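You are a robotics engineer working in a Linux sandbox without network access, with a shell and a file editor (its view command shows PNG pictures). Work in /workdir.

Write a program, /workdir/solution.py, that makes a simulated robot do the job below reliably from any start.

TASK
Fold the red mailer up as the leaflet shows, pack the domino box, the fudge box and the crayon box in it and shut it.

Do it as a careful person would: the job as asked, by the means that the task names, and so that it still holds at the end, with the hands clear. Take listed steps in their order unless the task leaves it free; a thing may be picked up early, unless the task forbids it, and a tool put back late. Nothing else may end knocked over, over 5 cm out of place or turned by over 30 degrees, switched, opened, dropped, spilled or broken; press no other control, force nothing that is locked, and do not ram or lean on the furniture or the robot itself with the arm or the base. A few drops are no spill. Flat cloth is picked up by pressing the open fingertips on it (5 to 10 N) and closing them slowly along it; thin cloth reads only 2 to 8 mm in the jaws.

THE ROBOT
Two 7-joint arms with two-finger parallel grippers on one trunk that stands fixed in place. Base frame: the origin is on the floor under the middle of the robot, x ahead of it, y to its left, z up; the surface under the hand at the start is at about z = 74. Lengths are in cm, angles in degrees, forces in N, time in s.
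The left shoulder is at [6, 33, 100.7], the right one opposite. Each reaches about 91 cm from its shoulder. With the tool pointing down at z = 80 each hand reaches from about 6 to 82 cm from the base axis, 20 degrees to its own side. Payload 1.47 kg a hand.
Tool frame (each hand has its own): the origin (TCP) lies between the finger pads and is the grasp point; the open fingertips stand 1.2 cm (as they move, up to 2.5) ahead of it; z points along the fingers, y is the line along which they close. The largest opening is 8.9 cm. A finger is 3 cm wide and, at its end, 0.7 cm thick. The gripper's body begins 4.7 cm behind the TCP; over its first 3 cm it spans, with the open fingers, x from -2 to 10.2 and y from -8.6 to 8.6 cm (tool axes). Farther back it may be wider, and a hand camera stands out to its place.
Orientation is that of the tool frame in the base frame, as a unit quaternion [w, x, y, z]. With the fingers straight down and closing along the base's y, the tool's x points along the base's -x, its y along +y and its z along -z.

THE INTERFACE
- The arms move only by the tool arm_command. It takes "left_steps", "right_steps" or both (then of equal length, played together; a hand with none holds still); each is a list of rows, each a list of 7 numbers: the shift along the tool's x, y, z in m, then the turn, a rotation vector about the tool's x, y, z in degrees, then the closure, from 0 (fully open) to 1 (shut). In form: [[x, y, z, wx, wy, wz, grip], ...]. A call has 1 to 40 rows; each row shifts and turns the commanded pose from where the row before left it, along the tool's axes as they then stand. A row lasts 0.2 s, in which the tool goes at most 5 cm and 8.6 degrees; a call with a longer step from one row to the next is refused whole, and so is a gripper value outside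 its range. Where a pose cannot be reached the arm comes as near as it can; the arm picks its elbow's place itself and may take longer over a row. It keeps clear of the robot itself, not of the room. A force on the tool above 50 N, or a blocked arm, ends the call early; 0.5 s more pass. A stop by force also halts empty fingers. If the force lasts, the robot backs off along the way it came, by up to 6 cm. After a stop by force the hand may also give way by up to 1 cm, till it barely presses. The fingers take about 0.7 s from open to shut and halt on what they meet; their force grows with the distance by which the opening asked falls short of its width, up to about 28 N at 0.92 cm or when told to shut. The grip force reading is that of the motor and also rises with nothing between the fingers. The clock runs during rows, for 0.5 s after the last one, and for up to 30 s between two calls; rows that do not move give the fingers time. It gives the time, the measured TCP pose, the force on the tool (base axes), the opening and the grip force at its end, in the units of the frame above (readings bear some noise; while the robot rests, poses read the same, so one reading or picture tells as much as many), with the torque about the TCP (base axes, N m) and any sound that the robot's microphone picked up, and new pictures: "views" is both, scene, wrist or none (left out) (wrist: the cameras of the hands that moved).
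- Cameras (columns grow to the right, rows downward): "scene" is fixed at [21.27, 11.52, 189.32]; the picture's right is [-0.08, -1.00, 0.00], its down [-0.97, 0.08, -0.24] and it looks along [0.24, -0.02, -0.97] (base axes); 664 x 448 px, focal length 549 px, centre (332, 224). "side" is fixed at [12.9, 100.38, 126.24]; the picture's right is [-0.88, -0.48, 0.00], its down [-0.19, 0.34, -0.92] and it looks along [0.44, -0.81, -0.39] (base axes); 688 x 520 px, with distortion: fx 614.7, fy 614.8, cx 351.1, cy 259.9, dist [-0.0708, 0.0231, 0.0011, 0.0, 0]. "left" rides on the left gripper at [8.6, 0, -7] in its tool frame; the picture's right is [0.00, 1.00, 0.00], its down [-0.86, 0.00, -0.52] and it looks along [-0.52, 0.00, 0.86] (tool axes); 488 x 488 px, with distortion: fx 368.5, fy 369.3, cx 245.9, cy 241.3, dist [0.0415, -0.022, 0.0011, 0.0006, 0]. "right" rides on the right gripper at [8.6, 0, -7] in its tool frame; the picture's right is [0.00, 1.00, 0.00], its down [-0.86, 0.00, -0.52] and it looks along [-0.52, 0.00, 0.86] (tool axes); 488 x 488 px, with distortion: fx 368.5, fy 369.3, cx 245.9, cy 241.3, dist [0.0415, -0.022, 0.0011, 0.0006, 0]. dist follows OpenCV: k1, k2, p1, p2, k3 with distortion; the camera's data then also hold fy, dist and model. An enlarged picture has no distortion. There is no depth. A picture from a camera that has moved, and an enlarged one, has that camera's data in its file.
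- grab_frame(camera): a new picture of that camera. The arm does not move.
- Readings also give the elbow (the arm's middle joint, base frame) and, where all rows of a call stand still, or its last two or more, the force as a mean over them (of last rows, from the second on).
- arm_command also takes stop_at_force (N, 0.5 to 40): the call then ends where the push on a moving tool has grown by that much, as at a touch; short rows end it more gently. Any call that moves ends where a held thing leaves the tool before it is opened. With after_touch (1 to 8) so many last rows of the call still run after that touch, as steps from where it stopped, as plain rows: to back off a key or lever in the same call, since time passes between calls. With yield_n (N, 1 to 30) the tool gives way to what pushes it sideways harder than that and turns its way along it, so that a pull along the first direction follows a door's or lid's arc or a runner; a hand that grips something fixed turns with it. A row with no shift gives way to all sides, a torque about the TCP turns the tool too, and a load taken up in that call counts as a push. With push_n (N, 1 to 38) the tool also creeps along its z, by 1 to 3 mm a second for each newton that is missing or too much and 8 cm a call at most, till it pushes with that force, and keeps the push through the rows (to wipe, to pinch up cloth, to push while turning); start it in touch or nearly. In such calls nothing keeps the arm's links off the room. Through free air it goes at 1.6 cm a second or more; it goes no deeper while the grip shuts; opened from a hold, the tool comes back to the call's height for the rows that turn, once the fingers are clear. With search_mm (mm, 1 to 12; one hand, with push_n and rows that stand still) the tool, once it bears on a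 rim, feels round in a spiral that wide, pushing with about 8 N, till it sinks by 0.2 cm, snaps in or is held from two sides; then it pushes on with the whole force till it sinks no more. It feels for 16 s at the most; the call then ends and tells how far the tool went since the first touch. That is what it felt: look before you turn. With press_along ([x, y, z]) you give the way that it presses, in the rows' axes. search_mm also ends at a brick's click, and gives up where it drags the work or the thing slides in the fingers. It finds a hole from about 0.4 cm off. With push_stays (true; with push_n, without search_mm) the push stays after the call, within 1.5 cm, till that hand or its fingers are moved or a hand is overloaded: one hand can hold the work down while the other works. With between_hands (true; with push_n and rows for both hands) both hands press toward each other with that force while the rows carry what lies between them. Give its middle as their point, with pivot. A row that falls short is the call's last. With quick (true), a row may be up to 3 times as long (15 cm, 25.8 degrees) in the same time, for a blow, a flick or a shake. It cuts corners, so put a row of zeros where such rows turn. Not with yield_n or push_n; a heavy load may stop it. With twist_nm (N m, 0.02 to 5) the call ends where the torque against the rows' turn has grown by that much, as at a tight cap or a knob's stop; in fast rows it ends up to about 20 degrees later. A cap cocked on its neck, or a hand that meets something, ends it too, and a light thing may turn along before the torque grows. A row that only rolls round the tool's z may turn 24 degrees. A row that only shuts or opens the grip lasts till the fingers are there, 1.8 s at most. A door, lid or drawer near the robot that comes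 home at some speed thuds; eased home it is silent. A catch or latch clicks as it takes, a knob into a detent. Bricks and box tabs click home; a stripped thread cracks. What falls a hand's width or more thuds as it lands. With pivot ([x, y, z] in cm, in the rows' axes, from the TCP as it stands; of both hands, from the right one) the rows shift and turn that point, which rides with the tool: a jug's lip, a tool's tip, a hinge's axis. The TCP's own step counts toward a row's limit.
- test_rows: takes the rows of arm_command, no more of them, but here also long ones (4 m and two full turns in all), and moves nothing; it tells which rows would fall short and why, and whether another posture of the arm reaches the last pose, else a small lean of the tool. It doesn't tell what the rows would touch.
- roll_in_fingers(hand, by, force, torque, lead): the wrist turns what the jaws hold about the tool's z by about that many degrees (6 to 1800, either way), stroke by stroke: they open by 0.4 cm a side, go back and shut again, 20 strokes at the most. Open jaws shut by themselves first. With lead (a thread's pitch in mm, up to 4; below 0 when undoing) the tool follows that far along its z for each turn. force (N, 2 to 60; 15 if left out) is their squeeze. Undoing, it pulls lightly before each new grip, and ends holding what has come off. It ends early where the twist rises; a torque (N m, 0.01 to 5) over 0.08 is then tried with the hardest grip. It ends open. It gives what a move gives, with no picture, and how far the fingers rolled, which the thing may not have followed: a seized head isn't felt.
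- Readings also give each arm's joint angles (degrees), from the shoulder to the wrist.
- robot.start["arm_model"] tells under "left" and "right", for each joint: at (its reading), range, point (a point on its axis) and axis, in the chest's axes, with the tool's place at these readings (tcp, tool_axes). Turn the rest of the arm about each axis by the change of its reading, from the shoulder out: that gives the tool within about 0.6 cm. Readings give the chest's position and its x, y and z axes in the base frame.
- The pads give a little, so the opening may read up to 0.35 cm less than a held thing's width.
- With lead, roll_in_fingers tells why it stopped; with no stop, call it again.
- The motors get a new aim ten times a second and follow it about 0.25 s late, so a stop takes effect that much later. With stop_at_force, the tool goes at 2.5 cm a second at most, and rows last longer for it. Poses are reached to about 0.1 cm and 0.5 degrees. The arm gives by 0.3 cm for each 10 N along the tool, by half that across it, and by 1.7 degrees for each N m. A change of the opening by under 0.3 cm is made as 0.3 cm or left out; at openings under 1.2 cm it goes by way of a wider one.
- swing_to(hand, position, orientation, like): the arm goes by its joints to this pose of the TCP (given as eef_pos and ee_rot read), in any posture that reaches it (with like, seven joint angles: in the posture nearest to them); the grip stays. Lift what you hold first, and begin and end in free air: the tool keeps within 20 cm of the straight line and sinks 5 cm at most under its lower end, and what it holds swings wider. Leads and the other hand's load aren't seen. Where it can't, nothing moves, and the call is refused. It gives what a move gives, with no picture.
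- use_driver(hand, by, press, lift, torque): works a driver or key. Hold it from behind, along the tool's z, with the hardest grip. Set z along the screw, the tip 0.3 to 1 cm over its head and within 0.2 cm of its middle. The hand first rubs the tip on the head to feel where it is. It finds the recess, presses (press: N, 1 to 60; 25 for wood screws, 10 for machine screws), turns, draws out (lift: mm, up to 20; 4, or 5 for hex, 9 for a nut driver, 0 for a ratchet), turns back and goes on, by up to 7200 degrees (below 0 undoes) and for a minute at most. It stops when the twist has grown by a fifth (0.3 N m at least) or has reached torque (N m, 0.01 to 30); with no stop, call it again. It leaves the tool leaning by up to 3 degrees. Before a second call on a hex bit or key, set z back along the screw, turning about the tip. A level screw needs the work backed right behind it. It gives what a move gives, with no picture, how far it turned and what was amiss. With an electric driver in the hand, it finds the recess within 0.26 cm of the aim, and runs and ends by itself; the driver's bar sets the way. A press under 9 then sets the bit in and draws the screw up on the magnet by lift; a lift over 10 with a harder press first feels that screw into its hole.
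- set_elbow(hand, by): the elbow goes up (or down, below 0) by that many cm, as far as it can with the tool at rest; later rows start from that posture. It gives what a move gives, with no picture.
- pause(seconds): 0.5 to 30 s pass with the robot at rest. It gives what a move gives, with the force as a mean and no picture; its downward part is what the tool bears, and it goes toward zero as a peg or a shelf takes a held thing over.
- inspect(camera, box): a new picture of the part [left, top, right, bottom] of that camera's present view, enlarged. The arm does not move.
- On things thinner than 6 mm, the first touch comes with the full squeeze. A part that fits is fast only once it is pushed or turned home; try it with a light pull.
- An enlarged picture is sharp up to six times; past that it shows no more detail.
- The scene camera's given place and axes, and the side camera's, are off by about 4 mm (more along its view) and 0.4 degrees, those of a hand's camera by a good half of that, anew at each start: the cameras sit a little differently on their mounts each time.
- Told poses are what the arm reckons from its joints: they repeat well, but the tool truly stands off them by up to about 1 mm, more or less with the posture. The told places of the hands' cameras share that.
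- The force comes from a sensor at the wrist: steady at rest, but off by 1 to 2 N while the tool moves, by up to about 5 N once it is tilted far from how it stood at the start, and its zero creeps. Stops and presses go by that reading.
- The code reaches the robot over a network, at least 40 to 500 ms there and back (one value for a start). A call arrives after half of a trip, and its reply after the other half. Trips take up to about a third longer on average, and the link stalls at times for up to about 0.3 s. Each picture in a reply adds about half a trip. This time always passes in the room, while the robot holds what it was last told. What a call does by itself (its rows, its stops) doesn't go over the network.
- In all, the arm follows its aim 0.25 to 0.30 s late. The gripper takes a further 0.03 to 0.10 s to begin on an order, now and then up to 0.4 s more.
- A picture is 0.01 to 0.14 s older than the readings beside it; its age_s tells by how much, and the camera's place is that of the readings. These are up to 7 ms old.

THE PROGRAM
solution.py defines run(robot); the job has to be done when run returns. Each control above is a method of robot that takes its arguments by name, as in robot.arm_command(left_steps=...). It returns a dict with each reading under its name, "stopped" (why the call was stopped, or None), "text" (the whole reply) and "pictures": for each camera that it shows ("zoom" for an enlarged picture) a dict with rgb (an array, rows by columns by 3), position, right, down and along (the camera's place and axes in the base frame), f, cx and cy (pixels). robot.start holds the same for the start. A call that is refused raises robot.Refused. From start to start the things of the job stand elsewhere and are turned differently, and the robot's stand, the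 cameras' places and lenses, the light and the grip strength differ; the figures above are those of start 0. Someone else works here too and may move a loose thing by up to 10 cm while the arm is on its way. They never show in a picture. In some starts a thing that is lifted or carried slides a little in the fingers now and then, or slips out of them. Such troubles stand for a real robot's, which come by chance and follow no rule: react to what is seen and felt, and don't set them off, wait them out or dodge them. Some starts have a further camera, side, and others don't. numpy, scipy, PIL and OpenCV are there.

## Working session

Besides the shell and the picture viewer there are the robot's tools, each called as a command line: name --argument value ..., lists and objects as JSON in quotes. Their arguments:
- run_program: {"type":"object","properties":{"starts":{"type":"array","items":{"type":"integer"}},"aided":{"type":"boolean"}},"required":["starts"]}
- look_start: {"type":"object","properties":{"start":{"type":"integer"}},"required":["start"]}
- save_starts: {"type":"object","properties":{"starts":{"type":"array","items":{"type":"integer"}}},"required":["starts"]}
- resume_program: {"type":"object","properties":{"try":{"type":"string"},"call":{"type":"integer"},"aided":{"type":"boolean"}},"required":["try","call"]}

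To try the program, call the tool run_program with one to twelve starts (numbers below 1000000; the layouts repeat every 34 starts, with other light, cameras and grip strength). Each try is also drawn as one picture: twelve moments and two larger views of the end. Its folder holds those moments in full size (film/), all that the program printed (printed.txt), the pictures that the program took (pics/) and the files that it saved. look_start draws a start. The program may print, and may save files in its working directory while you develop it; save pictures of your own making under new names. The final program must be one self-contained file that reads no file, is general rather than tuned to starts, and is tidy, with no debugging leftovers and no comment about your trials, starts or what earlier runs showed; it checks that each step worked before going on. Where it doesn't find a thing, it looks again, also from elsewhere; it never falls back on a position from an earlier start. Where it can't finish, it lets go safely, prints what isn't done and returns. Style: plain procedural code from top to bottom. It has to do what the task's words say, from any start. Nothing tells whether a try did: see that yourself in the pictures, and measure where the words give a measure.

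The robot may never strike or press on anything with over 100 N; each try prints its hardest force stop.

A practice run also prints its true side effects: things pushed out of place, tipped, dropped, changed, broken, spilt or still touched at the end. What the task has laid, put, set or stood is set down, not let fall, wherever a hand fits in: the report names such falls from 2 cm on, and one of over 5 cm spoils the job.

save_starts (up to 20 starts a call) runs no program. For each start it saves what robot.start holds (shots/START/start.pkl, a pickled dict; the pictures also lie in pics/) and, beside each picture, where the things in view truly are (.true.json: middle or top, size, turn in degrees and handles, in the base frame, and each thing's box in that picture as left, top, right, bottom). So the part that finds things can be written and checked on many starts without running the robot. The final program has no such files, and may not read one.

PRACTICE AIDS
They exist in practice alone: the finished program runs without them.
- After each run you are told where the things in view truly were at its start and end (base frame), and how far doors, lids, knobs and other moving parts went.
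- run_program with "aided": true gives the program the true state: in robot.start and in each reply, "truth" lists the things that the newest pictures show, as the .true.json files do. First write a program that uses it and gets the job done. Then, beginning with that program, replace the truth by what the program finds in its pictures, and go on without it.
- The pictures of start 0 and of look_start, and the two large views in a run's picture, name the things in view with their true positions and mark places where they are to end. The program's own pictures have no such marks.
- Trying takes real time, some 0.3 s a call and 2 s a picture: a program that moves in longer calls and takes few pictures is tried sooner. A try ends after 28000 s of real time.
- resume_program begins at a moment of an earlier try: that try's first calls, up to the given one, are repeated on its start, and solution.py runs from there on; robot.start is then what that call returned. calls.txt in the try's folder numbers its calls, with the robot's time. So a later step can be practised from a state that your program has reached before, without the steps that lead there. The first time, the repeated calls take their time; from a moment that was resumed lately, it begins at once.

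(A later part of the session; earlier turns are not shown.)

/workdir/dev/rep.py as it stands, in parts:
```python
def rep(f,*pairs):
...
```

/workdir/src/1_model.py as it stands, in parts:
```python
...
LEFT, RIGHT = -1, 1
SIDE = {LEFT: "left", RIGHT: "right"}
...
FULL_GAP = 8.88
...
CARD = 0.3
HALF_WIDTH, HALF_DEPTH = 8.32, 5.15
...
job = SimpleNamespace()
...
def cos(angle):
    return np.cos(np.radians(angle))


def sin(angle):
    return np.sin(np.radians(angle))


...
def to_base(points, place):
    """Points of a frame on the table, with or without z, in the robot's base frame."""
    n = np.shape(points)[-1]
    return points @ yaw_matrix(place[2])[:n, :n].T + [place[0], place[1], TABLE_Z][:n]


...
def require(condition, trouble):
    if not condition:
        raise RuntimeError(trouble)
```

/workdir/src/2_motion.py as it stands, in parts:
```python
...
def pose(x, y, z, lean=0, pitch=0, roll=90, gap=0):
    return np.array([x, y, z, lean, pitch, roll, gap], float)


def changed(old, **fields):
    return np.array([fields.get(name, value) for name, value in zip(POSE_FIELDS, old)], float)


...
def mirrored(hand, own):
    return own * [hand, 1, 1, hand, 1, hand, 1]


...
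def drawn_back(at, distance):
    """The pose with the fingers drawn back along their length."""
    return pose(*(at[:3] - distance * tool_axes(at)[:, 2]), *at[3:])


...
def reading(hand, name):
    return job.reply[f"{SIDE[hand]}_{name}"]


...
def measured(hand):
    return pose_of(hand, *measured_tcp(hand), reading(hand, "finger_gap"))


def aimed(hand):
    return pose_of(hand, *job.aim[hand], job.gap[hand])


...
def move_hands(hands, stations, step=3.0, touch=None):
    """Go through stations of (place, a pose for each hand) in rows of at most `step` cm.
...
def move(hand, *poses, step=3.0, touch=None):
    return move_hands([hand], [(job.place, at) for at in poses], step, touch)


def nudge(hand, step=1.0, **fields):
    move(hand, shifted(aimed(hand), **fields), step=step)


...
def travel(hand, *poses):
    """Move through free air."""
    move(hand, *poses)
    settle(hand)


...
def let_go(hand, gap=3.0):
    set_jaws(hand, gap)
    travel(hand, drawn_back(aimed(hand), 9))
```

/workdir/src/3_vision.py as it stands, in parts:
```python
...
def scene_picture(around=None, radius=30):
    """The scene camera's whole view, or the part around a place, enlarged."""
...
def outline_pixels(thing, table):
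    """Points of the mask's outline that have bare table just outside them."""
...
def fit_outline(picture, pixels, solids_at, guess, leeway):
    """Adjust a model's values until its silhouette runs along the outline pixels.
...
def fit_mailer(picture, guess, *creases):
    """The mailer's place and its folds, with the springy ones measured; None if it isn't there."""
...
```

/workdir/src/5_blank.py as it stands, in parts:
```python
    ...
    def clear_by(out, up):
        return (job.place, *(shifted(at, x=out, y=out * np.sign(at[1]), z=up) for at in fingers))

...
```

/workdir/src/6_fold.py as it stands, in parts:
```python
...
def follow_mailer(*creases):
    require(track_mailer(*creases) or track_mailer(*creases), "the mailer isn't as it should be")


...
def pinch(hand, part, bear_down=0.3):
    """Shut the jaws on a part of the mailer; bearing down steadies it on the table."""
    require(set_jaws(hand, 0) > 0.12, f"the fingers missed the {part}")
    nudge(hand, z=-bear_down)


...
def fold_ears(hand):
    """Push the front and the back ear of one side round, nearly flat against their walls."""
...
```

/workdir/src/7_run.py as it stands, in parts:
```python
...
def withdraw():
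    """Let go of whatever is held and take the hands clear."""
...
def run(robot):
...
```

```bash
cd /workdir; cat src/6_fold.py src/7_run.py
```

```text
# ---------------------------------------------------------------- folding
# A crease springs back by half of its largest fold, so each one is folded well past its angle.

def follow_mailer(*creases):
    require(track_mailer(*creases) or track_mailer(*creases), "the mailer isn't as it should be")


def hold_down(hand, at, depth):
    """Press the card to the table with the closed fingertips."""
    z = CARD + np.abs(tool_axes(at)[2, :2]) @ (1.45, 0.55)
    travel(hand, changed(at, z=z + 3))
    move(hand, changed(at, z=z - depth), step=0.4)


def pinch(hand, part, bear_down=0.3):
    """Shut the jaws on a part of the mailer; bearing down steadies it on the table."""
    require(set_jaws(hand, 0) > 0.12, f"the fingers missed the {part}")
    nudge(hand, z=-bear_down)


def on_front(angle, gap=0, floor_tilt=0):
    """The jaws round the foot of the front wall; the floor may be tilted about its back edge."""
    y = HALF_DEPTH - 2 * HALF_DEPTH * cos(floor_tilt) - 2 * cos(angle)
    z = CARD / 2 + 2 * HALF_DEPTH * sin(floor_tilt) + 2 * sin(angle)
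    return pose(3.5, y, z, pitch=angle - 90, gap=gap)


def raise_front():
    """Scoop the overhanging front wall up, grip it and take the blank to the work place."""
    def under_front(angle, depth=1.4):
        tilt = min(37, 90 - angle)
        y = -HALF_DEPTH - FRONT_HEIGHT * cos(angle) - CARD / 2 * sin(angle)
        z = CARD / 2 + FRONT_HEIGHT * sin(angle) - CARD / 2 * cos(angle)
        return pose(3.5, y + depth * sin(tilt) + 3 * cos(tilt),
                    z - depth * cos(tilt) + 3 * sin(tilt), pitch=-tilt, gap=6)

    travel(LEFT, shifted(under_front(0), x=10, y=-2, z=9), shifted(under_front(0), y=-1.6, z=6))
    hold_down(RIGHT, pose(3, -1, 0, lean=40, roll=0), 0.7)
    move(LEFT, shifted(under_front(0), y=-1.6, z=-0.2), shifted(under_front(0), z=-0.2), step=1)
    move(LEFT, *map(under_front, range(5, 61, 5)), step=0.6)
    move(LEFT, under_front(60, depth=5.2), on_front(60, gap=3), on_front(60), step=0.7)
    pinch(LEFT, "front wall", bear_down=-0.15)
    nudge(RIGHT, z=2.5)
    move_hands(SIDE, [(job.work_place, *map(aimed, SIDE))], step=1)
    job.folds["front"] = 60
    follow_mailer()


def raise_back():
    """Start the back crease by tilting the floor, overfold the front wall, then the back wall."""
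    def behind_lid(angle, x=3.5):
        off = 3.1 * max(0, cos(angle)) + 1.6 * sin(angle) + 0.5 * max(0, -cos(angle))
        return pose(x, HALF_DEPTH + 20 * cos(angle) + off * sin(angle),
                    CARD / 2 + 20 * sin(angle) - off * cos(angle), lean=55, roll=0)

    tilted = [on_front(60 + 0.7 * tilt, floor_tilt=tilt) for tilt in range(0, 66, 5)]
    hold_down(RIGHT, pose(4, 7, 0, lean=45, pitch=10, roll=0), 0.5)
    move(LEFT, *tilted, *tilted[:5:-1], step=0.8)
    move(RIGHT, shifted(aimed(RIGHT), z=2), pose(22, 15, 10, lean=45, pitch=10, roll=0))
    move(LEFT, *tilted[5::-1], step=1)
    move(LEFT, *map(on_front, [*range(65, 136, 5), 135, 135, *range(130, 84, -5)]))
    job.folds.update(front=85, back=22)
    follow_mailer()
    require(job.folds["back"] > 13, "the back wall stays flat")

    hold_down(RIGHT, pose(15, 0, 0, lean=40, roll=0), 0.7)
    move(LEFT, on_front(80))
    let_go(LEFT, 2.5)
    travel(LEFT, pose(16, 0, 16, lean=30, roll=45), shifted(behind_lid(14, x=16), y=1, z=8))
    move(LEFT, behind_lid(14, x=10), behind_lid(14), step=2)
    move(LEFT, *map(behind_lid, range(16, 143, 2)), step=1.5)
    move(LEFT, *map(behind_lid, range(140, 47, -4)), step=1.5)
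    travel(LEFT, behind_lid(48, x=18), pose(20, 0, 18, lean=45, gap=6))
    job.folds.update(front=65, back=60)
    follow_mailer("front")
    require(job.folds["back"] > 45, "the back wall doesn't stay up")


def fold_ears(hand):
    """Push the front and the back ear of one side round, nearly flat against their walls."""
    front = [pose(x, y, 4, lean=30) for x, y in (
        (12.8, -7.8), (12.8, -6), (12.2, -4.2), (10.8, -2.3), (9, -1.4), (7.2, -1.8), (5.8, -2.9),
        (5.5, -3.7))]
    travel(hand, pose(18, -8, 12, lean=30), front[0])
    move(hand, *front, step=0.7)
    move(hand, *front[:3:-1], pose(12, -2, 4, lean=30), step=0.5)

    end = [(5.1, 2.9, 3), (4.8, 3.8, 3)] if job.folds["back"] > 80 else [(4.8, 3, 2.3), (4.2, 4.1, 2)]
    back = [pose(*point, lean=65) for point in (
        (12.2, 8.7, 3.5), (12.1, 6, 3.5), (11.5, 4.2, 3.5), (10.1, 2.3, 3), (8.3, 1.6, 3),
        (6.5, 1.8, 3), *end)]
    travel(hand, pose(18, 0, 6, lean=65), pose(17, 8.7, 4, lean=65))
    move(hand, *back, step=0.7)
    move(hand, pose(5, 2.9, 2.5, lean=65), back[5], back[4], pose(13, 2, 4, lean=65), step=0.5)
    move(hand, pose(20, 0, 10, lean=55))
    job.folds.update({f"{SIDE[hand]} front ear": 88, f"{SIDE[hand]} back ear": 87})


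def stand_walls():
    """Fold all four ears; the right hand keeps both walls upright by the two ears on its side."""
    hold = pose(2.2, -5.32, 5, lean=45, pitch=-2, gap=1.5)
    move(LEFT, pose(7, -6.5, 11, lean=45, gap=6), changed(hold, y=-6.5, gap=6))
    move(LEFT, hold, step=0.3)
    pinch(LEFT, "front wall")
    nudge(RIGHT, step=3, z=8)
    job.folds["front"] = 88
    follow_mailer()
    fold_ears(RIGHT)

    follow_mailer()
    back = job.folds["back"]
    both_ears = pose(8, 4.7 + 1.7 * cos(back) - 4.15 * sin(back),
                     -0.3 + 1.7 * sin(back) + 4.15 * cos(back), pitch=-30, roll=180, gap=4)
    travel(RIGHT, pose(14, -3, 14, lean=20, pitch=-15), pose(11, -3, 14, 0, -25, 180, 4),
           shifted(both_ears, y=-3.5, z=6))
    move(RIGHT, both_ears, step=1)
    move(RIGHT, changed(both_ears, gap=2), changed(both_ears, gap=1.3))
    pinch(RIGHT, "ears", bear_down=0)
    nudge(RIGHT, step=0.2, y=-1.6, z=-1.95, pitch=16)
    nudge(RIGHT, step=0.1, y=-0.6, z=-1)
    job.folds["back"] = 80
    for _ in range(7):
        follow_mailer()
        if job.folds["back"] > 85.5:
            break
        nudge(RIGHT, step=0.1, y=-0.15, z=-0.25)
    require(job.folds["back"] > 82, "the back wall doesn't come upright")
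    move(RIGHT, pose(*(measured(RIGHT)[:3] - (0, 0, 0.2)), *aimed(RIGHT)[3:]))
    let_go(LEFT)
    follow_mailer()
    fold_ears(LEFT)


def start_side_crease(holder):
    """Tip the held mailer over the far side flap's crease, so that the flap stays raised."""
    rest = aimed(holder)
    crease = np.array([-HALF_WIDTH, 0, CARD / 2])
    arc = []
    for angle in range(0, 46, 5):
        turn = Rotation.from_euler("y", -angle, degrees=True).as_matrix()
        arc.append(pose(*(crease + turn @ (rest[:3] + (0, 0, 0.3) - crease)),
                        *tool_angles(turn @ tool_axes(rest), rest[5]), rest[6]))
    move(holder, *arc)
    move(holder, *arc[::-1], rest)


def close_side(hand):
    """Raise a side flap, roll it over the ears and push its tab home in the floor."""
    def steep(x, z, gap, y=0.3, roll=180):
        return pose(x, y, z, pitch=-14, roll=roll, gap=gap)

    def beside_flap(angle):
        roll, gap = np.interp(angle, (30, 75), (150, 180)), np.interp(angle, (30, 75), (0, 4.5))
        half = 1.5 * sin(roll) - (gap / 2 + 1.35) * cos(roll)
        return steep(HALF_WIDTH + 15 * cos(angle) + half, max(2.4, 15 * sin(angle) - 2.35), gap,
                     roll=roll)

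    def inner_finger_at(x, z, gap):
        return steep(x + 0.6 + gap / 2, z, gap)

    def astride(z, gap):
        return steep(min(8, 8.9 - gap / 2), z, gap, y=0.8)

    outer = f"{SIDE[hand]} outer"
    job.folds[outer] = 18
    follow_mailer(outer)
    travel(hand, changed(beside_flap(0), x=27, z=10), changed(beside_flap(0), x=27))
    move(hand, *map(beside_flap, range(15, 91, 5)))
    move(hand, *(inner_finger_at(HALF_WIDTH - 4.8 * sin(angle) + 0.15 * cos(angle),
                                 7.8 + 4.8 * cos(angle) + 0.15 * sin(angle), 4.5 + angle / 90)
                 for angle in range(10, 91, 10)))
    move(hand, inner_finger_at(3.6, 6, 5.2), inner_finger_at(4, 4.2, 4.5), astride(2.6, 3.8),
         step=0.5)
    clicks = job.clicks
    for _ in range(3):
        move(hand, astride(1.7, 3.8), step=0.5)
        move(hand, astride(0.5, 3.8), step=0.15)  # the palm creases the wall's top
        move(hand, astride(2.7, 3.8), astride(2.7, 2.6), step=0.4)
        for _ in range(5):
            if set_jaws(hand, 0) < 1.15:
                break
            set_jaws(hand, 2.6)
        move(hand, astride(2.7, 1.3))
        move(hand, astride(3.7, 1.3))
        move(hand, astride(3.7, 0.5))
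        move(hand, astride(1.7, 0.5), step=0.15, touch=25)
        move(hand, astride(measured(hand)[2], 0.5))
        set_jaws(hand, 3)
        if job.clicks > clicks:
            break
    let_go(hand)
    move(hand, steep(7.65, 10, 0, y=0), steep(7.65, 8.5, 0, y=0))
    move(hand, steep(7.65, 7.25, 0, y=0), step=0.15)
    move(hand, steep(7.65, 10, 0, y=0))
    require(job.clicks > clicks, f"the {SIDE[hand]} wall's tab doesn't click home")
    job.folds.update({f"{SIDE[hand]} {panel}": 90 for panel in ("outer", "top", "inner")})


def close_left_side():
    travel(LEFT, pose(28, -2, 18, lean=10, pitch=-14, roll=110))
    start_side_crease(RIGHT)
    close_side(LEFT)


def close_right_side():
    follow_mailer()
    hold = pose(8, 0.3, 3.6, pitch=-14, roll=180, gap=4)
    move(LEFT, changed(hold, z=10))
    move(LEFT, hold, step=1.5)
    pinch(LEFT, "left wall")
    let_go(RIGHT)
    travel(RIGHT, pose(18, -2, 16, 0, -14, 180), pose(28, -2, 18, lean=10, pitch=-14, roll=110))
    start_side_crease(LEFT)
    set_jaws(LEFT, 1.8)
    nudge(LEFT, z=0.3)
    pinch(LEFT, "left wall")
    close_side(RIGHT)


def fold_wing(hand):
    """Turn a wing in with one finger, then squeeze it flat against the upright lid."""
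    def finger_at(x, y, gap):
        return pose(x, y + gap / 2, 11.2, lean=65, gap=gap)

    turn = [finger_at(7.75 + 4.6 * cos(angle), HALF_DEPTH - 4.6 * sin(angle) + 0.75 * cos(angle), 5)
            for angle in range(0, 91, 15)]
    squeeze = [finger_at(7.75 + 4.6 * cos(angle), HALF_DEPTH - 4.6 * sin(angle),
                         0.9 + 4.6 * sin(angle)) for angle in range(100, 161, 15)]
    travel(hand, pose(20, -2, 14, *aimed(hand)[3:]), pose(22, 0, 14, lean=45, gap=5))
    follow_mailer()
    travel(hand, finger_at(18, 8, 5), finger_at(12.3, 8, 5))
    move(hand, *turn, *squeeze, step=0.6)
    move(hand, changed(squeeze[-1], y=5, gap=0), step=0.2)
    require(set_jaws(hand, 0) > 0.5, f"the fingers missed the {SIDE[hand]} wing")
    move(hand, *squeeze[::-1], turn[-1], step=0.4)
    move(hand, changed(turn[-1], x=18))
    job.folds[f"{SIDE[hand]} wing"] = 90


def fold_wings():
    fold_wing(RIGHT)
    let_go(LEFT)
    travel(LEFT, changed(aimed(LEFT), x=20, z=14))
    follow_mailer()
    hold = pose(2.9, -5.2, 4.1, roll=-90, gap=4)
    travel(RIGHT, pose(16, -8, 16, gap=4), changed(hold, x=16, y=-8, z=16),
           changed(hold, y=-7, z=13), changed(hold, z=9.5))
    move(RIGHT, hold, step=1.5)
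    pinch(RIGHT, "front wall")
    fold_wing(LEFT)


def crease_tuck():
    """Grip the tuck flap and bend the lid back under it, which also opens the way for packing."""
    def on_tuck(share, along=3.4, gap=0):
        lid, flap = -85 * share, 20 * share
        return pose(3, HALF_DEPTH - LID_LENGTH * sin(lid) - along * sin(flap),
                    LID_HINGE_Z + LID_LENGTH * cos(lid) + along * cos(flap), 25, -flap, 90, gap)

    travel(LEFT, pose(16, 5, 28, lean=25, gap=5), on_tuck(0, along=10, gap=5))
    move(LEFT, on_tuck(0, gap=5), step=1.5)
    pinch(LEFT, "tuck flap", bear_down=-0.2)
    move(LEFT, *map(on_tuck, np.linspace(0, 1, 18)), step=1)
    move(LEFT, *map(on_tuck, np.linspace(1, 0.6, 8)), step=1)
    let_go(LEFT, 4)
    travel(LEFT, pose(26, 5, 28, gap=4))
    let_go(RIGHT)
    travel(RIGHT, pose(24, -6, 18, roll=-90, gap=3))
    job.folds.update(lid=-42, tuck=52)
    park(LEFT, RIGHT)
    follow_mailer()
    require(job.folds["lid"] < -20, "the lid doesn't stay back")


# ---------------------------------------------------------------- packing and shutting

def lower_into_mailer(grasp, layer):
    """Set a held box down on what the mailer holds already. Tells whether it got there."""
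    hand = grasp.hand
    above = pose(0, -0.1, 9.3, gap=job.gap[hand])
    rest = grasp.grip[2] + CARD + layer * BOX_HEIGHT
    nudge(hand, z=2.5)
    job.place = job.mailer
    move(hand, changed(above, x=26, y=-6, z=3.2), step=2)
    if holds(grasp) and track_mailer():
        move(hand, changed(above, x=19, y=-4), changed(above, y=-4), above, step=2)
        if holds(grasp):
            move(hand, changed(above, z=rest - 0.6), step=0.3, touch=5)
        if holds(grasp) and measured(hand)[2] < max(rest, 2.2) + 0.8:
            set_jaws(hand, BOXES[grasp.name][1] + 0.5)
            move(hand, changed(aimed(hand), z=12), step=1.5)
            move(hand, changed(aimed(hand), y=-5), changed(aimed(hand), x=24, y=-5))
            return True
        move(hand, above, changed(above, y=-4), changed(above, x=24, y=-4), step=2)
    set_down(grasp, grasp.place)
    return False


def seen_inside(name):
    """Whether the box's colour shows in the mailer's opening, as when it has slipped in."""
    job.place = job.mailer
    travel(RIGHT, pose(20, -8, 24, roll=180), pose(0, -2, 24, pitch=15, roll=180))
    picture = hand_picture(RIGHT)
    park(RIGHT)
    colour = from_above(picture, colour_masks(picture), 3)[BOXES[name][2]]
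    return colour[drawn([rectangle(-7, 7, -5, 5)], job.mailer) > 0].mean() > 0.08


def pack_boxes():
    """Stack the boxes in the mailer, the largest first."""
    waiting = list(BOXES)
    for _ in range(14):
        park(LEFT, RIGHT)
        view = survey(waiting)
        job.mailer, name = view.mailer, waiting[0]
        if name in view.boxes:
            grasp = plan_grasp(name, view.boxes)
            if grasp and grasp.upright:
                grasp = pick_up(grasp, view.boxes)
                packed = grasp and lower_into_mailer(grasp, len(BOXES) - len(waiting))
            else:
                put_aside([name], view, work_area(job.mailer))
                packed = False
        else:
            packed = seen_inside(name)
            require(packed, f"the {name} can't be found")
        if packed:
            waiting.remove(name)
        if not waiting:
            return
    require(False, f"the {waiting[0]} doesn't go in")


def over_ridge(lid, tuck):
    """One fingertip on the tuck flap and the other on the lid, for these angles of the two."""
    flap = lid + tuck
    ridge = np.array([HALF_DEPTH - LID_LENGTH * sin(lid), LID_HINGE_Z + LID_LENGTH * cos(lid)])
    first = (ridge + 4 * np.array([-sin(flap), cos(flap)])
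             + CARD / 2 * np.array([cos(flap), sin(flap)])
             + (np.interp(flap, (75, 105), (0.6, 0)), 0))
    on_lid = ridge + 4.7 * np.array([sin(lid), -cos(lid)]) + CARD / 2 * np.array([cos(lid), sin(lid)])
    span = on_lid - first if lid >= 40 else np.array([5, np.interp(lid, (0, 25), (1.3, 0))])
    return pose(1, *(first + span / 2 + (0, 0.3)), 15, -bearing(span), 90, np.linalg.norm(span))


def shut_lid():
    """Steady the mailer with one hand; with the other steer the tuck flap in and press the lid."""
    def pressing(lid):
        return pose(0, HALF_DEPTH - 6 * sin(lid) - 2.85, LID_HINGE_Z + 6 * cos(lid) - 0.63,
                    pitch=-15, gap=6)

    park(LEFT, RIGHT)
    job.place = survey([]).mailer
    follow_mailer()
    brace = pose(7.9, -1, 10, lean=70, roll=0)
    travel(LEFT, changed(brace, x=20, y=-3, z=14), brace)
    move(LEFT, changed(brace, z=7.4), step=0.2)
    stages = [(-50, 52), (-20, 60), (0, 72), (25, 95), (40, 116), (50, 116), (60, 116)]
    path = [over_ridge(*angles) for a, b in zip(stages, stages[1:])
            for angles in np.linspace(a, b, 5)]
    travel(RIGHT, changed(path[0], x=22, z=24), changed(path[0], x=16), path[0])
    move(RIGHT, *path, step=0.6)
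    move(RIGHT, *map(pressing, (66, 75, 85, 90, 92)), step=0.3)
    nudge(RIGHT, step=0.5, z=6)
    nudge(LEFT, z=5)
    park(LEFT, RIGHT)
    job.folds.update(lid=90, tuck=90)
    travel(RIGHT, pose(16, 0, 12, lean=65, roll=90, gap=FULL_GAP))
    seen = fit_mailer(hand_picture(RIGHT), job.place)
    require(seen and seen.folds["lid"] > 83, "the lid doesn't stay shut")


STEPS = [("laying the blank ready", lay_blank_ready),
         ("raising the front wall", raise_front),
         ("raising the back wall", raise_back),
         ("folding the ears in", stand_walls),
         ("closing the left wall", close_left_side),
         ("closing the right wall", close_right_side),
         ("folding the lid's wings", fold_wings),
         ("folding the tuck flap", crease_tuck),
         ("packing the boxes", pack_boxes),
         ("shutting the lid", shut_lid)]


def begin(robot):
    job.robot, job.reply = robot, robot.start
    job.place = np.array([*BEST_WORK_PLACE, FACING])
    job.aim = {hand: measured_tcp(hand) for hand in SIDE}
    job.gap = {hand: reading(hand, "finger_gap") for hand in SIDE}
    job.roll = {hand: 180 * hand + FACING for hand in SIDE}
    job.clicks, job.folds, job.scene_offset = 0, {}, np.zeros(3)


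def withdraw():
    """Let go of whatever is held and take the hands clear."""
    for hand in SIDE:
        try:
            if aimed(hand)[2] < 25:
                let_go(hand, min(FULL_GAP, reading(hand, "finger_gap") + 1.5))
            park(hand)
        except (RuntimeError, job.robot.Refused) as trouble:
            print(f"The {SIDE[hand]} hand stays where it is: {trouble}")


def run(robot):
    begin(robot)
    for number, (_, step) in enumerate(STEPS):
        try:
            step()
        except (RuntimeError, robot.Refused) as trouble:
            print(f"Stopped: {trouble}.")
            print("Not done:", ", ".join(name for name, _ in STEPS[number:]))
            break
    else:
        print("The mailer is folded, packed and shut.")
    withdraw()
```

```bash
cd /workdir; cat dev/build.sh dev/suffix.py dev/sum.py dev/rep.py dev/off.py; ls runs | tail -8; ls runs/043_start0 runs/043_start10
```

```text
#!/bin/bash
# build.sh final | build.sh [UNTIL] [RUN CKNUM]
cd /workdir
cat src/[1-9]_*.py > solution.py
if [ "$1" != final ]; then
cat dev/suffix.py >> solution.py
echo "_UNTIL=${1:-99}" >> solution.py
if [ -n "$2" ]; then echo "_FROM=$3;_CK='$(base64 -w0 runs/$2*/ck_$3.pkl)'" >> solution.py; grep " CK $3 " runs/$2*/log.txt; else echo "_FROM=0;_CK=None" >> solution.py; fi
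fi
python3 -m py_compile solution.py


# ======== DEV
import pickle as _pk, base64 as _b64, sys as _sys, traceback as _tb
np.set_printoptions(precision=1,suppress=True,linewidth=200)
_D={'n':0,'T':{},'A':{}}
_AB={'front wall':'F','back wall':'B','lid':'L','tuck flap':'T','right front ear':'rfe','left front ear':'lfe','right back ear':'rbe','left back ear':'lbe','right outer wall':'rO','right wall top':'rT','right inner wall':'rI','left outer wall':'lO','left wall top':'lT','left inner wall':'lI','right lid wing':'rW','left lid wing':'lW'}
_LOG=open('log.txt','w',buffering=1)
def _log(*a): print(_D['n'],*a,file=_LOG)
def _where():
    return '>'.join('%s:%d'%(f.name[:12],f.lineno) for f in [f for f in _tb.extract_stack() if 'solution' in f.filename and f.name[0] not in '_<' and f.name not in('run','move','move_hands','travel','nudge','swing','follow_mailer','set_jaws','settle','track_mailer','scene_picture')][-2:])
def _true_place():
    T=_D['T'];m=T.get('red mailer')
    if not m: return None
    yaw=m['yaw'];a,b=T.get('red mailer right outer wall'),T.get('red mailer left outer wall')
    if a and b: yaw=bearing(np.subtract(a['pivot'],b['pivot']))
    return np.array([*m['centre'][:2],yaw])
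def _state():
    T=_D['T'];s='';p=_true_place()
    if p is not None:
        d=from_base(p[:2],job.place);y=wrapped(2*(p[2]-job.place[2]))/2;t=T['red mailer']['tilt']
        if (np.abs(d).max()>.15 or abs(y)>.9 or t) and np.abs(d).max()<12: s='M%s %.0f t%s '%(d,y,t)
    A={a:T['red mailer '+n]['now'] for n,a in _AB.items() if 'red mailer '+n in T}
    ch={k:v for k,v in A.items() if abs(v-_D['A'].get(k,0))>1.4};_D['A'].update(ch)
    return s+' '.join('%s%.0f'%kv for kv in ch.items())
class _Robot:
    def __init__(s,r): s._r=r;s.start=r.start;s.Refused=r.Refused
    def __getattr__(s,name):
        def _f(**kw):
            try: r=getattr(s._r,name)(**kw)
            except s.Refused as e: _log('REFUSED',name,_where(),e);raise
            _D['n']+=1
            if r.get('truth'): _D['T']={t['name']:t for t in r['truth']}
            if name in('arm_command','swing_to'):
                job.reply=r;hs=[h for h in SIDE if SIDE[h]+'_steps' in kw or kw.get('hand')==SIDE[h]]
                _D['last']=(hs,name,[l[:150] for l in r['text'].split('\n') if (not l.startswith(('left','right','t:','chest','stops so')) or 'reach' in l)])
            return r
        return _f
def _line():
    hs,name,extra=_D['last']
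    _log(_where(),'SW'*(name=='swing_to'),*['|%s%s g%.1f F%s%s'%(SIDE[h][0],measured(h)[:3],measured(h)[6],np.round(np.array(reading(h,'wrist_force'))@yaw_matrix(job.place[2])*[h,1,1]).astype(int),
        ' J%s'%np.round(reading(h,'joint angles')).astype(int) if np.abs(reading(h,'joint angles')).max()>165 else '') for h in hs],_state(),*extra)
def _wrap(name,after):
    f=globals()[name]
    def _g(*a,**k):
        r=None
        try: r=f(*a,**k);return r
        finally: after(r,*a,**k)
    globals()[name]=_g
_wrap('move_hands',lambda r,*a,**k:_line());_wrap('swing',lambda r,*a,**k:_line())
def _fo(r,picture,pixels,solids_at,guess,leeway):
    if r is None: return
    p=_true_place();e=''
    if p is not None and np.linalg.norm(p[:2]-r[0][:2])<6: e='err%s %.1f'%(from_base(r[0][:2],p).round(2).tolist(),wrapped(r[0][2]-p[2]))
    _log('  fit',r[0],'len%.0f sh%.2f'%r[1:],e)
_wrap('fit_outline',_fo)
def _fb(r,picture,names):
    if names and r is not None: _log('  boxes',*['%s%s%s'%(n[0],p,'err%s'%np.r_[p[:2]-_D['T'][n]['centre'][:2],wrapped(2*(p[2]-_D['T'][n]['yaw']))/2] if n in _D['T'] else '') for n,p in r.items()],'MISSING'*(len(r)<len(names)))
_wrap('find_boxes',_fb)
_wrap('plan_route',lambda r,view:r and _log('  route edge %.1f'%view.edge,r[0][[0,8,-9,-1]].tolist().__class__ and r[0][[0,8,-9,-1]].ravel(),'work',r[1]))
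def _req(r,c,t):
    if not c: _log('FAIL',t)
_wrap('require',_req)
def _stage(i,f):
    def _g():
        if i>=_UNTIL: _sys.exit(0)
        _log('=====',f.__name__);f()
        d={k:v for k,v in vars(job).items() if k not in('robot','reply')}
        d['scene']=dict(d['scene'],rgb=np.zeros(d['scene']['rgb'].shape[:2]+(0,)))
        _pk.dump((d,_D['n'],_D['A']),open('ck_%d.pkl'%(i+1),'wb'));_log('CK',i+1,'t',job.reply.get('t'))
    return _g
_begin=begin
def begin(robot):
    _begin(_Robot(robot))
    if _CK: d,_D['n'],_D['A']=_pk.loads(_b64.b64decode(_CK));vars(job).update(d)
    STEPS[:]=[(n,_stage(i,f)) for i,(n,f) in enumerate(STEPS)][_FROM:]
import sys,glob,re
# sum.py RUN... : key lines ; sum.py RUN a-b : all lines of calls a..b
args=sys.argv[1:];rng=[tuple(map(int,a.split('-'))) for a in args if '-' in a]
for d in [d for a in args if '-' not in a for d in sorted(glob.glob('/workdir/runs/%03d_start%s'%(int(a.split('.')[0]),(a+'.*').split('.')[1])))]:
    print('##',d[14:],open(d+'/printed.txt').read()[:90].replace('\n',' '))
    errs=[]
    for l in open(d+'/log.txt'):
        l=re.sub(r' +',' ',l.strip()).replace('[ ','[').replace(' ]',']').replace(' t0','');n=int(l.split()[0]);l=re.sub(r'\S+:\d+>','',l)
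        if rng:
            if any(a<=n<=b for a,b in rng) and 'park:' not in l: print(l[:170])
            continue
        F=[sum(int(x)**2 for x in f.split())**.5 for f in re.findall(r'F\[([^\]]*)\]',l)]
        J=[max(abs(int(x)) for i,x in enumerate(f.split()) if i!=3) for f in re.findall(r'J\[([^\]]*)\]',l)]
        m=re.search(r'fit.*sh([\d.]+) err\[(.*), (.*)\] (.*)',l)
        if m: errs.append('%.1f,%.1f,%.0f%s'%(*map(float,m.groups()[1:]),'(%s)'%m[1] if float(m[1])<.8 else ''))
        if ' CK ' in l: print(' ',l,' '.join(errs[-1:] if 'CK 1 ' in l else errs).replace('0.','.').replace('-0 ','0 '));errs=[]
        elif re.search('FAIL|REFUSED|MISSING|reach|thud|limit|blocked',l) or max(F+[0])>30 or max(J+[0])>172: print(l[:190])
def rep(f,*pairs):
    import glob
    f=glob.glob('/workdir/src/%d_*'%f)[0] if isinstance(f,int) else f
    s=open(f).read()
    for a,b in zip(pairs[::2],pairs[1::2]):
        if isinstance(a,tuple):
            i=s.index(a[0]);j=s.index(a[1],i);s=s[:i]+b+s[j:]
        else:
            assert a in s,a
            s=s.replace(a,b)
    open(f,'w').write(s)
import sys,json,glob,pickle
for f in sorted(glob.glob('/workdir/src/[1-9]_*.py')): exec(open(f).read())
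np.set_printoptions(precision=2,suppress=True,linewidth=200)
def pic(run,n):
    f=sorted(glob.glob('/workdir/runs/%s/pics/*.png'%run))[n] if n<0 else glob.glob('/workdir/runs/%s/pics/%03d_*.png'%(run,n))[0]
    p=json.load(open(f[:-3]+'json'));p['rgb']=cv2.imread(f)[:,:,::-1].copy();p['position']=np.array(p['position']);return p
def ck(run,n): vars(job).update(pickle.load(open(glob.glob('/workdir/runs/%s/ck_%d.pkl'%(run,n))[0],'rb'))[0])
def show(p,place=None,folds=None,w=760):
    m=colour_masks(p);im=p['rgb'][:,:,::-1].copy();im[~m['table']&~m['red']]=im[~m['table']&~m['red']]*.5+[100,0,0]
    if place is not None:
        for s in mailer_solids(place,folds): cv2.polylines(im,[np.int32(project(p,s[:len(s)//2]).round())],True,(255,255,255),1)
    for x,y in outline_pixels(m['red'],m['table']): cv2.circle(im,(int(x),int(y)),1,(0,255,0),-1)
    return cv2.resize(im,(w,int(im.shape[0]*w/im.shape[1])))
def save(ims,cols=2):
    H=max(i.shape[0] for i in ims);ims=[np.pad(i,((0,H-len(i)),(0,0),(0,0))) for i in ims];ims+=[ims[0]*0]*(-len(ims)%cols)
    cv2.imwrite('/workdir/tmp/m.png',np.vstack([np.hstack(ims[i:i+cols]) for i in range(0,len(ims),cols)]))
037_start30
038_start30
039_start30
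040_start30
041_start30
042_start0
043_start0
043_start10
runs/043_start0:
calls.txt
ck_1.pkl
ck_2.pkl
ck_3.pkl
ck_4.pkl
film
film.png
log.txt
pics
printed.txt
solution.py

runs/043_start10:
calls.txt
ck_1.pkl
ck_2.pkl
ck_3.pkl
film
film.png
log.txt
pics
printed.txt
solution.py
```

```bash
cd /workdir; python3 dev/sum.py 43; python3 dev/sum.py 43.10 40-120
```

```text
## 043_start0 Stopped: a pose is out of the arm's reach. Not done: closing the left wall, closing the ri
  77 CK 1 t 177.9 1.1,-1.0,-0
  89 CK 2 t 208.2 .2,-.3,-0
  110 CK 3 t 279.4 .2,-.3,0 .1,-.2,-0
  147 CK 4 t 373.5 .1,-.2,0 .0,-.2,0 .1,-.1,0 .0,-.2,0 .1,-.2,0 .1,-.1,0
149 FAIL a pose is out of the arm's reach
149 start_side_c:959 |r[2.5 0.6 12.1] g0.3 F[1 1 1] M[-2.6 0.2] -0 t43 right hand out of reach, approached as far as the arm can: row 11 (row 11: the arm would meet the other arm; short by 0
151 FAIL a pose is out of the arm's reach
151 let_go:331 |l[28.2 -2.1 18.5] g1.5 F[0 0 0] M[-2.6 0.2] -0 t43 left hand out of reach, approached as far as the arm can: row 1 (row 1: the arm would meet the other arm; short by 1.7 cm a
153 FAIL a pose is out of the arm's reach
153 let_go:331 |r[2.6 0.6 12.1] g1.8 F[1 1 0] M[-3.2 0.5] 5 right hand out of reach, approached as far as the arm can: row 1 (row 1: the arm would meet the other arm; short by 2.3 cm and 0.0
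## 043_start10 Stopped: stopped in row 3 (right hand): the force on the tool passed its limit at 51 N (th
  30 CK 1 t 65.0 .6,-.5,0
  41 CK 2 t 90.0 .1,.2,0
  62 CK 3 t 156.9 .1,.2,0 .1,.2,1(.77)
83 stand_walls:936 |r[7.9 1.3 2.5] g0.3 F[4 7 31] M[-0.1 -0.4] -0 rbe91
85 stand_walls:942 |r[7.8 1.5 2.5] g0.3 F[4 9 32] M[-0.1 -0.3] -0 rfe88
87 stand_walls:942 |r[7.8 1.5 2.5] g0.3 F[5 11 38] M[-0.1 -0.2] -0
89 stand_walls:942 |r[7.8 1.4 2.4] g0.3 F[5 11 41] M[-0.1 -0.2] -0
91 stand_walls:942 |r[7.8 1.4 2.4] g0.3 F[6 12 43] M[-0.2 -0.2] -0 F86 B70
93 stand_walls:942 |r[7.8 1.4 2.3] g0.3 F[6 12 47] M[-0.1 -0.3] -0
95 FAIL stopped in row 3 (right hand): the force on the tool passed its limit at 51 N (the readings are from after the stop); the commanded pose is now the measured one
95 stand_walls:942 |r[7.9 1.3 2.3] g0.3 F[1 0 1] M[-0.1 -0.3] -0 stopped in row 3 (right hand): the force on the tool passed its limit at 51 N (the readings are from after the stop); the com
## 043_start10 Stopped: stopped in row 3 (right hand): the force on the tool passed its limit at 51 N (th
40 raise_front:860 |l[3.5 -6.1 2.1] g0.3 F[0 0 1] |r[3. -1. 2.5] g0.0 F[0 0 0] M[-0.2 0.2] 0
41 fit [47.9 0.1 -89.7] len119 sh1.00 err[0.13, 0.2] 0.3
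41 CK 2 t 90.0
41 ===== raise_back
42 hold_down:827 |r[4. 7. 3.9] g0.0 F[-1 0 0] M[-0.1 -0.2] -0
43 hold_down:828 |r[3.9 7. 0.7] g0.0 F[2 -3 6] M[-0.1 -0.2] -0
45 raise_back:874 |l[3.5 -4.1 7.4] g0.3 F[-1 -2 2] M[-0.1 0.7] -0 t29 F52 B29
46 raise_back:875 |r[22. 15. 10.] g0.0 F[0 0 0] M[-0.2 0.8] 0 t29
47 raise_back:876 |l[3.5 -6.1 2.] g0.3 F[0 -1 2] M[-0.2 0.1] 0 F59 B22
48 raise_back:877 |l[3.4 -5.3 2.3] g0.3 F[-2 0 5] F85
49 fit [48.2 0.1 -89.1 21.2] len143 sh0.99 err[0.1, 0.22] 0.2
50 hold_down:827 |r[15. 0. 3.7] g0.0 F[-1 0 -1] M[-0.2 -0.3] -0
51 hold_down:828 |r[14.9 0.1 0.5] g0.0 F[3 -5 16] M[-0.2 -0.3] -0
52 raise_back:883 |l[3.5 -5.7 2.3] g0.3 F[2 -5 8] M[-0.2 -0.3] -0 F81
53 let_go:330 |l[3.5 -5.7 2.2] g2.5 F[0 -1 0] M[-0.2 -0.3] -0 F70
54 let_go:331 |l[3.5 -7. 10.9] g2.5 F[0 0 0] M[-0.2 -0.2] -1 F67 B20
55 raise_back:885 |l[16.2 26.4 9.7] g0.0 F[1 1 0] M[-0.2 -0.2] -1
56 raise_back:885 SW |l[16.1 26.4 9.7] g0.0 F[1 1 0] M[-0.2 -0.2] -1
57 raise_back:886 |l[3.8 25.4 1.7] g0.0 F[3 2 1] M[-0.2 -0.2] -1 t2 B19 rO2
59 raise_back:887 |l[3.5 -9.8 13.6] g0.0 F[1 2 0] M[-0.2 -0.2] -1 L10 T2 rO-0
60 raise_back:888 |l[3.6 20.9 12.8] g0.0 F[0 1 0] M[-0.2 -0.2] -1 B65 L1
61 raise_back:889 |l[20. -0.1 18.] g6.0 F[1 1 0] M[-0.2 -0.2] -1
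62 fit [48.2 0.2 -89.2 58.6 65.3] len68 sh0.77 err[0.12, 0.24] 0.8
62 CK 3 t 156.9
62 ===== stand_walls
63 stand_walls:918 |l[2.2 -6.5 5.] g6.0 F[1 1 0] M[-0.1 -0.2] -0
64 stand_walls:919 |l[2.2 -5.4 5.1] g1.5 F[0 0 0] M[-0.1 -0.2] -0 F84
65 pinch:833 |l[2.2 -5.4 5.1] g0.3 F[0 -1 0] M[-0.1 -0.2] -0 F88
66 pinch:834 |l[2.2 -5.4 5.1] g0.3 F[3 -3 7] M[-0.1 -0.2] -0
67 stand_walls:921 |r[15.1 0. 7.9] g0.0 F[0 1 -1] M[-0.1 0.2] -0 B63
68 fit [48.7 0.2 -89.1 63.5] len89 sh0.99 err[0.12, 0.26] 0.2
69 fold_ears:900 |r[12.8 -7.8 3.9] g0.0 F[-1 1 0] M[-0.1 -0.3] 0 B61
70 fold_ears:901 |r[5.5 -3.7 4.] g0.0 F[-1 2 -1] M[-0.2 -0.3] -0 B59 rfe167
71 fold_ears:902 |r[11.9 -2.1 4.] g0.0 F[-1 0 0] M[-0.1 -0.3] -0 rfe86
72 fold_ears:908 |r[17. 8.7 3.9] g0.0 F[0 0 0] M[-0.1 -0.3] -0
73 fold_ears:909 |r[4.2 4. 1.9] g0.0 F[0 -2 -1] M[-0.3 -0.2] 0 B56 rbe169
74 fold_ears:910 |r[13. 2. 4.] g0.0 F[-1 0 -1] M[-0.1 -0.3] 0 rbe87
75 fold_ears:911 |r[20. 0. 9.9] g0.0 F[-1 0 0] M[-0.1 -0.4] -0
76 fit [48.6 0.2 -89. 56.] len118 sh1.00 err[0.06, 0.3] 0.3
77 stand_walls:930 |r[8.1 -1.3 9.3] g4.1 F[0 0 0] M[-0.1 -0.3] -0
78 stand_walls:932 |r[8.1 2.2 3.4] g4.1 F[0 1 0] M[-0.1 -0.3] -0
79 stand_walls:933 |r[8.1 2.2 3.3] g1.2 F[0 0 0] M[-0.1 -0.3] -0
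80 pinch:833 |r[8. 2.1 3.3] g0.3 F[-1 0 0] M[-0.1 -0.3] -0 rbe89
81 pinch:834 |r[8. 2.1 3.3] g0.3 F[-1 0 0] M[-0.1 -0.3] -0
82 stand_walls:935 |r[7.9 1.4 2.5] g0.3 F[0 6 14] M[-0.1 -0.4] -1 B67
83 stand_walls:936 |r[7.9 1.3 2.5] g0.3 F[4 7 31] M[-0.1 -0.4] -0 rbe91
84 fit [48.5 0.2 -89.2 30.7] len74 sh0.75 err[0.07, 0.27] 0.1
85 stand_walls:942 |r[7.8 1.5 2.5] g0.3 F[4 9 32] M[-0.1 -0.3] -0 rfe88
86 fit [48.4 0.2 -89.2 31.5] len76 sh0.76 err[0.06, 0.25] 0.1
87 stand_walls:942 |r[7.8 1.5 2.5] g0.3 F[5 11 38] M[-0.1 -0.2] -0
88 fit [48.4 0.3 -89.2 32.1] len76 sh0.76 err[0.05, 0.24] 0.1
89 stand_walls:942 |r[7.8 1.4 2.4] g0.3 F[5 11 41] M[-0.1 -0.2] -0
90 fit [48.4 0.2 -89.2 33.1] len75 sh0.75 err[0.05, 0.23] 0.5
91 stand_walls:942 |r[7.8 1.4 2.4] g0.3 F[6 12 43] M[-0.2 -0.2] -0 F86 B70
92 fit [48.4 0.3 -89.2 65.4] len80 sh0.81 err[0.14, 0.21] 0.4
93 stand_walls:942 |r[7.8 1.4 2.3] g0.3 F[6 12 47] M[-0.1 -0.3] -0
94 fit [48.4 0.3 -89.2 66.1] len79 sh0.81 err[0.14, 0.3] 0.4
95 FAIL stopped in row 3 (right hand): the force on the tool passed its limit at 51 N (the readings are from after the stop); the commanded pose is now the measured one
95 stand_walls:942 |r[7.9 1.3 2.3] g0.3 F[1 0 1] M[-0.1 -0.3] -0 stopped in row 3 (right hand): the force on the tool passed its limit at 51 N (the readings are from afte
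96 let_go:330 |l[2.2 -5.6 4.9] g1.8 F[1 0 0] M[-0.4 0.1] -3 F78 rfe86 rbe88
97 let_go:331 |l[8.6 -6. 11.2] g1.8 F[0 1 0] M[-0.6 0.4] -5 F67 rbe86
98 let_go:331 SW |l[8.5 -5.7 11.1] g1.8 F[0 1 0] M[-0.6 0.4] -5
101 let_go:330 |r[7.8 1.4 2.2] g1.8 F[0 0 0] M[-0.5 0.4] -5 B65
102 let_go:331 |r[8. -1. 10.9] g1.8 F[0 1 0] M[-0.5 0.4] -5
```

View /workdir/runs/043_start10/film.png

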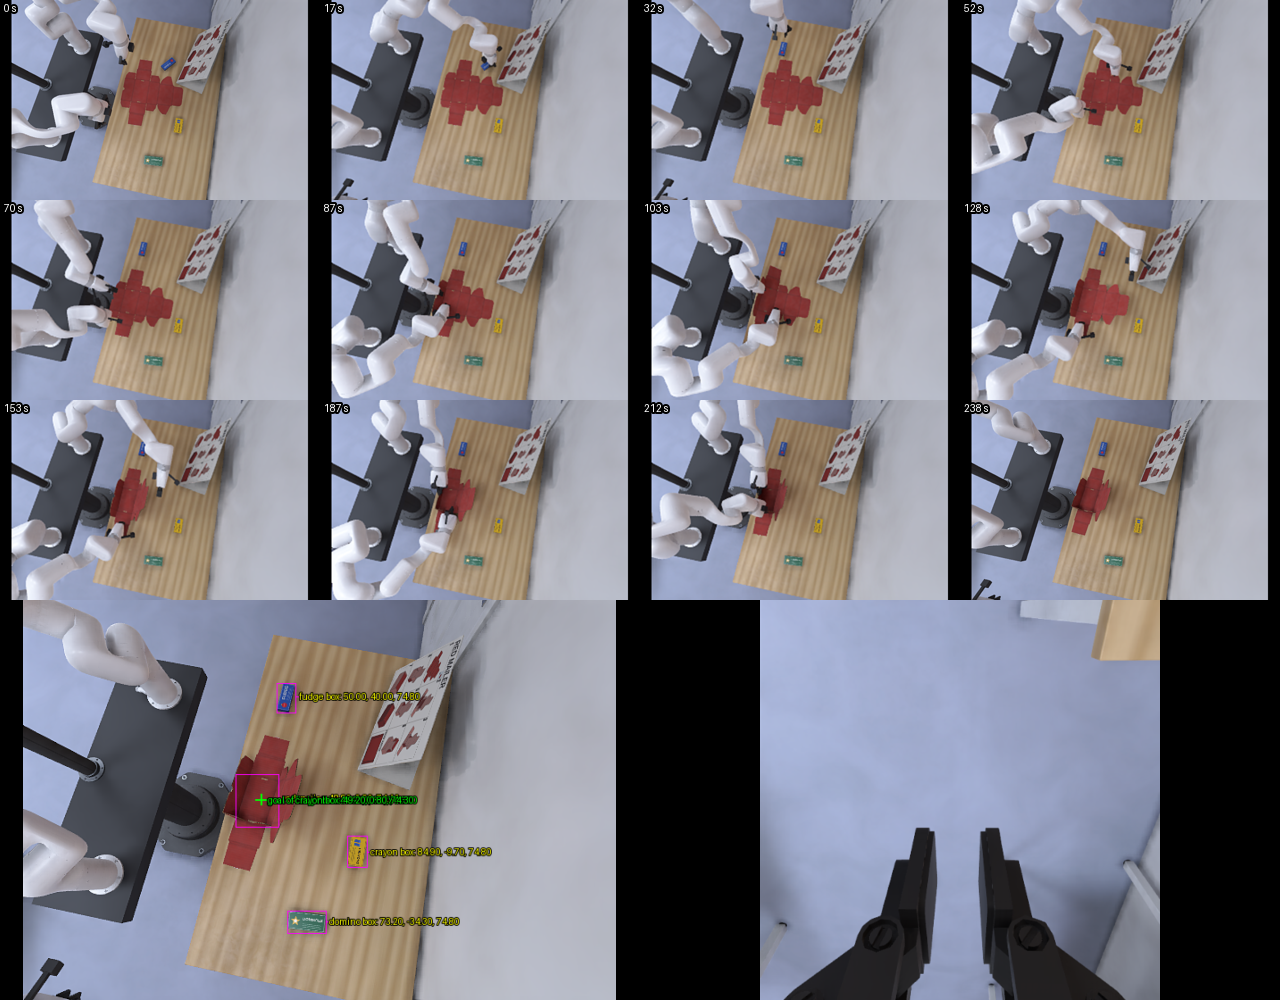

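```bash
cd /workdir; cat > tmp/e.py <<'EOF'
import sys; sys.path.insert(0,'dev')
from rep import rep
rep(6,
('def raise_back():','    tilted ='),
'''def behind_lid(angle, x=3.5):
    """The closed fingers against the back of the lid, which levers the back wall to this angle."""
    off = 3.1 * max(0, cos(angle)) + 1.6 * sin(angle) + 0.5 * max(0, -cos(angle))
    return pose(x, HALF_DEPTH + 20 * cos(angle) + off * sin(angle),
                CARD / 2 + 20 * sin(angle) - off * cos(angle), lean=55, roll=0)


def raise_back():
    """Start the back crease by tilting the floor, overfold the front wall, then the back wall."""
''',
('    back = job.folds["back"]\n','def start_side_crease'),
'''    astride = pose(8, 0.6, 3.2, pitch=-32, roll=180, gap=3)
    travel(RIGHT, pose(14, -3, 14, lean=20, pitch=-15), pose(11, -3, 14, 0, -25, 180, 3),
           drawn_back(astride, 7))
    move(RIGHT, astride, step=1)
    require(move(RIGHT, changed(astride, z=1.3), step=0.15, touch=5),
            "the palm doesn't come to rest on the front wall")
    nudge(RIGHT, z=-0.3)
    let_go(LEFT)
    travel(LEFT, pose(20, 0, 18, lean=45), behind_lid(40, x=18), behind_lid(40))
    move(LEFT, *map(behind_lid, range(44, 93, 2)))
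    pinch(RIGHT, "ears", bear_down=0)
    move(LEFT, behind_lid(80), behind_lid(80, x=18))
    travel(LEFT, pose(22, 0, 16, lean=45))
    job.folds["back"] = 88
    follow_mailer()
    require(job.folds["back"] > 82, "the back wall doesn't come upright")
    fold_ears(LEFT)


''',
'travel(LEFT, pose(28, -2, 18, lean=10, pitch=-14, roll=110))','travel(LEFT, pose(38, -2, 18, lean=15, pitch=-14, roll=130))',
'pose(28, -2, 18, lean=10, pitch=-14, roll=110))','pose(38, -2, 18, lean=15, pitch=-14, roll=130))')
rep(3,
('    fitted, length, share = fit_outline(\n','    if length < 15'),
'''    pixels = outline_pixels(masks["red"], masks["table"])
    start = np.array([*guess, *(job.folds[name] for name in creases)])
    leeway = np.array([1, 1, 4] + [20] * len(creases))
    best = fit_outline(picture, pixels, red_faces, start, leeway)
    for change in itertools.product(np.eye(len(start))[3:], (-10, 10)):
        if best[2] < 0.93:
            trial = fit_outline(picture, pixels, red_faces, start + np.multiply(*change), leeway)
            best = max(best, trial, key=lambda fit: fit[1])
    fitted, length, share = best
''',
('def calibrate_scene_camera','def find_mailer'),
'''def calibrate_scene_camera(place):
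    """With the mailer held at a known place, take out the scene camera's mounting error."""
    seen = fit_mailer(scene_picture(place), place)
    if not seen or np.linalg.norm(seen.place[:2] - place[:2]) > 3:
        return False
    job.scene_offset = job.scene_offset + np.append(place[:2] - seen.place[:2], 0)
    return True


''')
rep(5,'-0.15 - 0.6 * sin(lean)','-0.1 - 0.6 * sin(lean)',
'''        offset = job.scene_offset
        if len(stroke) == len(route) and calibrate_scene_camera():
''','''        move_hands(SIDE, [clear_by(-0.15, 0.05)])
        centre = np.mean([mirrored(hand, measured(hand))[:2] for hand in SIDE], axis=0)
        caged = np.append(to_base(centre, job.place), job.place[2])
        offset = job.scene_offset
        if len(stroke) == len(route) and calibrate_scene_camera(caged):
''')
rep(7,('def withdraw():','def run('),'''def withdraw():
    """Let go of whatever is held and take the hands clear."""
    def release(hand):
        if aimed(hand)[2] < 25:
            let_go(hand, min(FULL_GAP, reading(hand, "finger_gap") + 1.5))

    for hand in sorted(SIDE, key=lambda hand: -aimed(hand)[0]):
        for action in (release, park):
            try:
                action(hand)
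            except (RuntimeError, job.robot.Refused) as trouble:
                print(f"The {SIDE[hand]} hand is hindered: {trouble}")


''')
EOF
python3 tmp/e.py; dev/build.sh 99 043_start10 3
```

```text
62 CK 3 t 156.9
```

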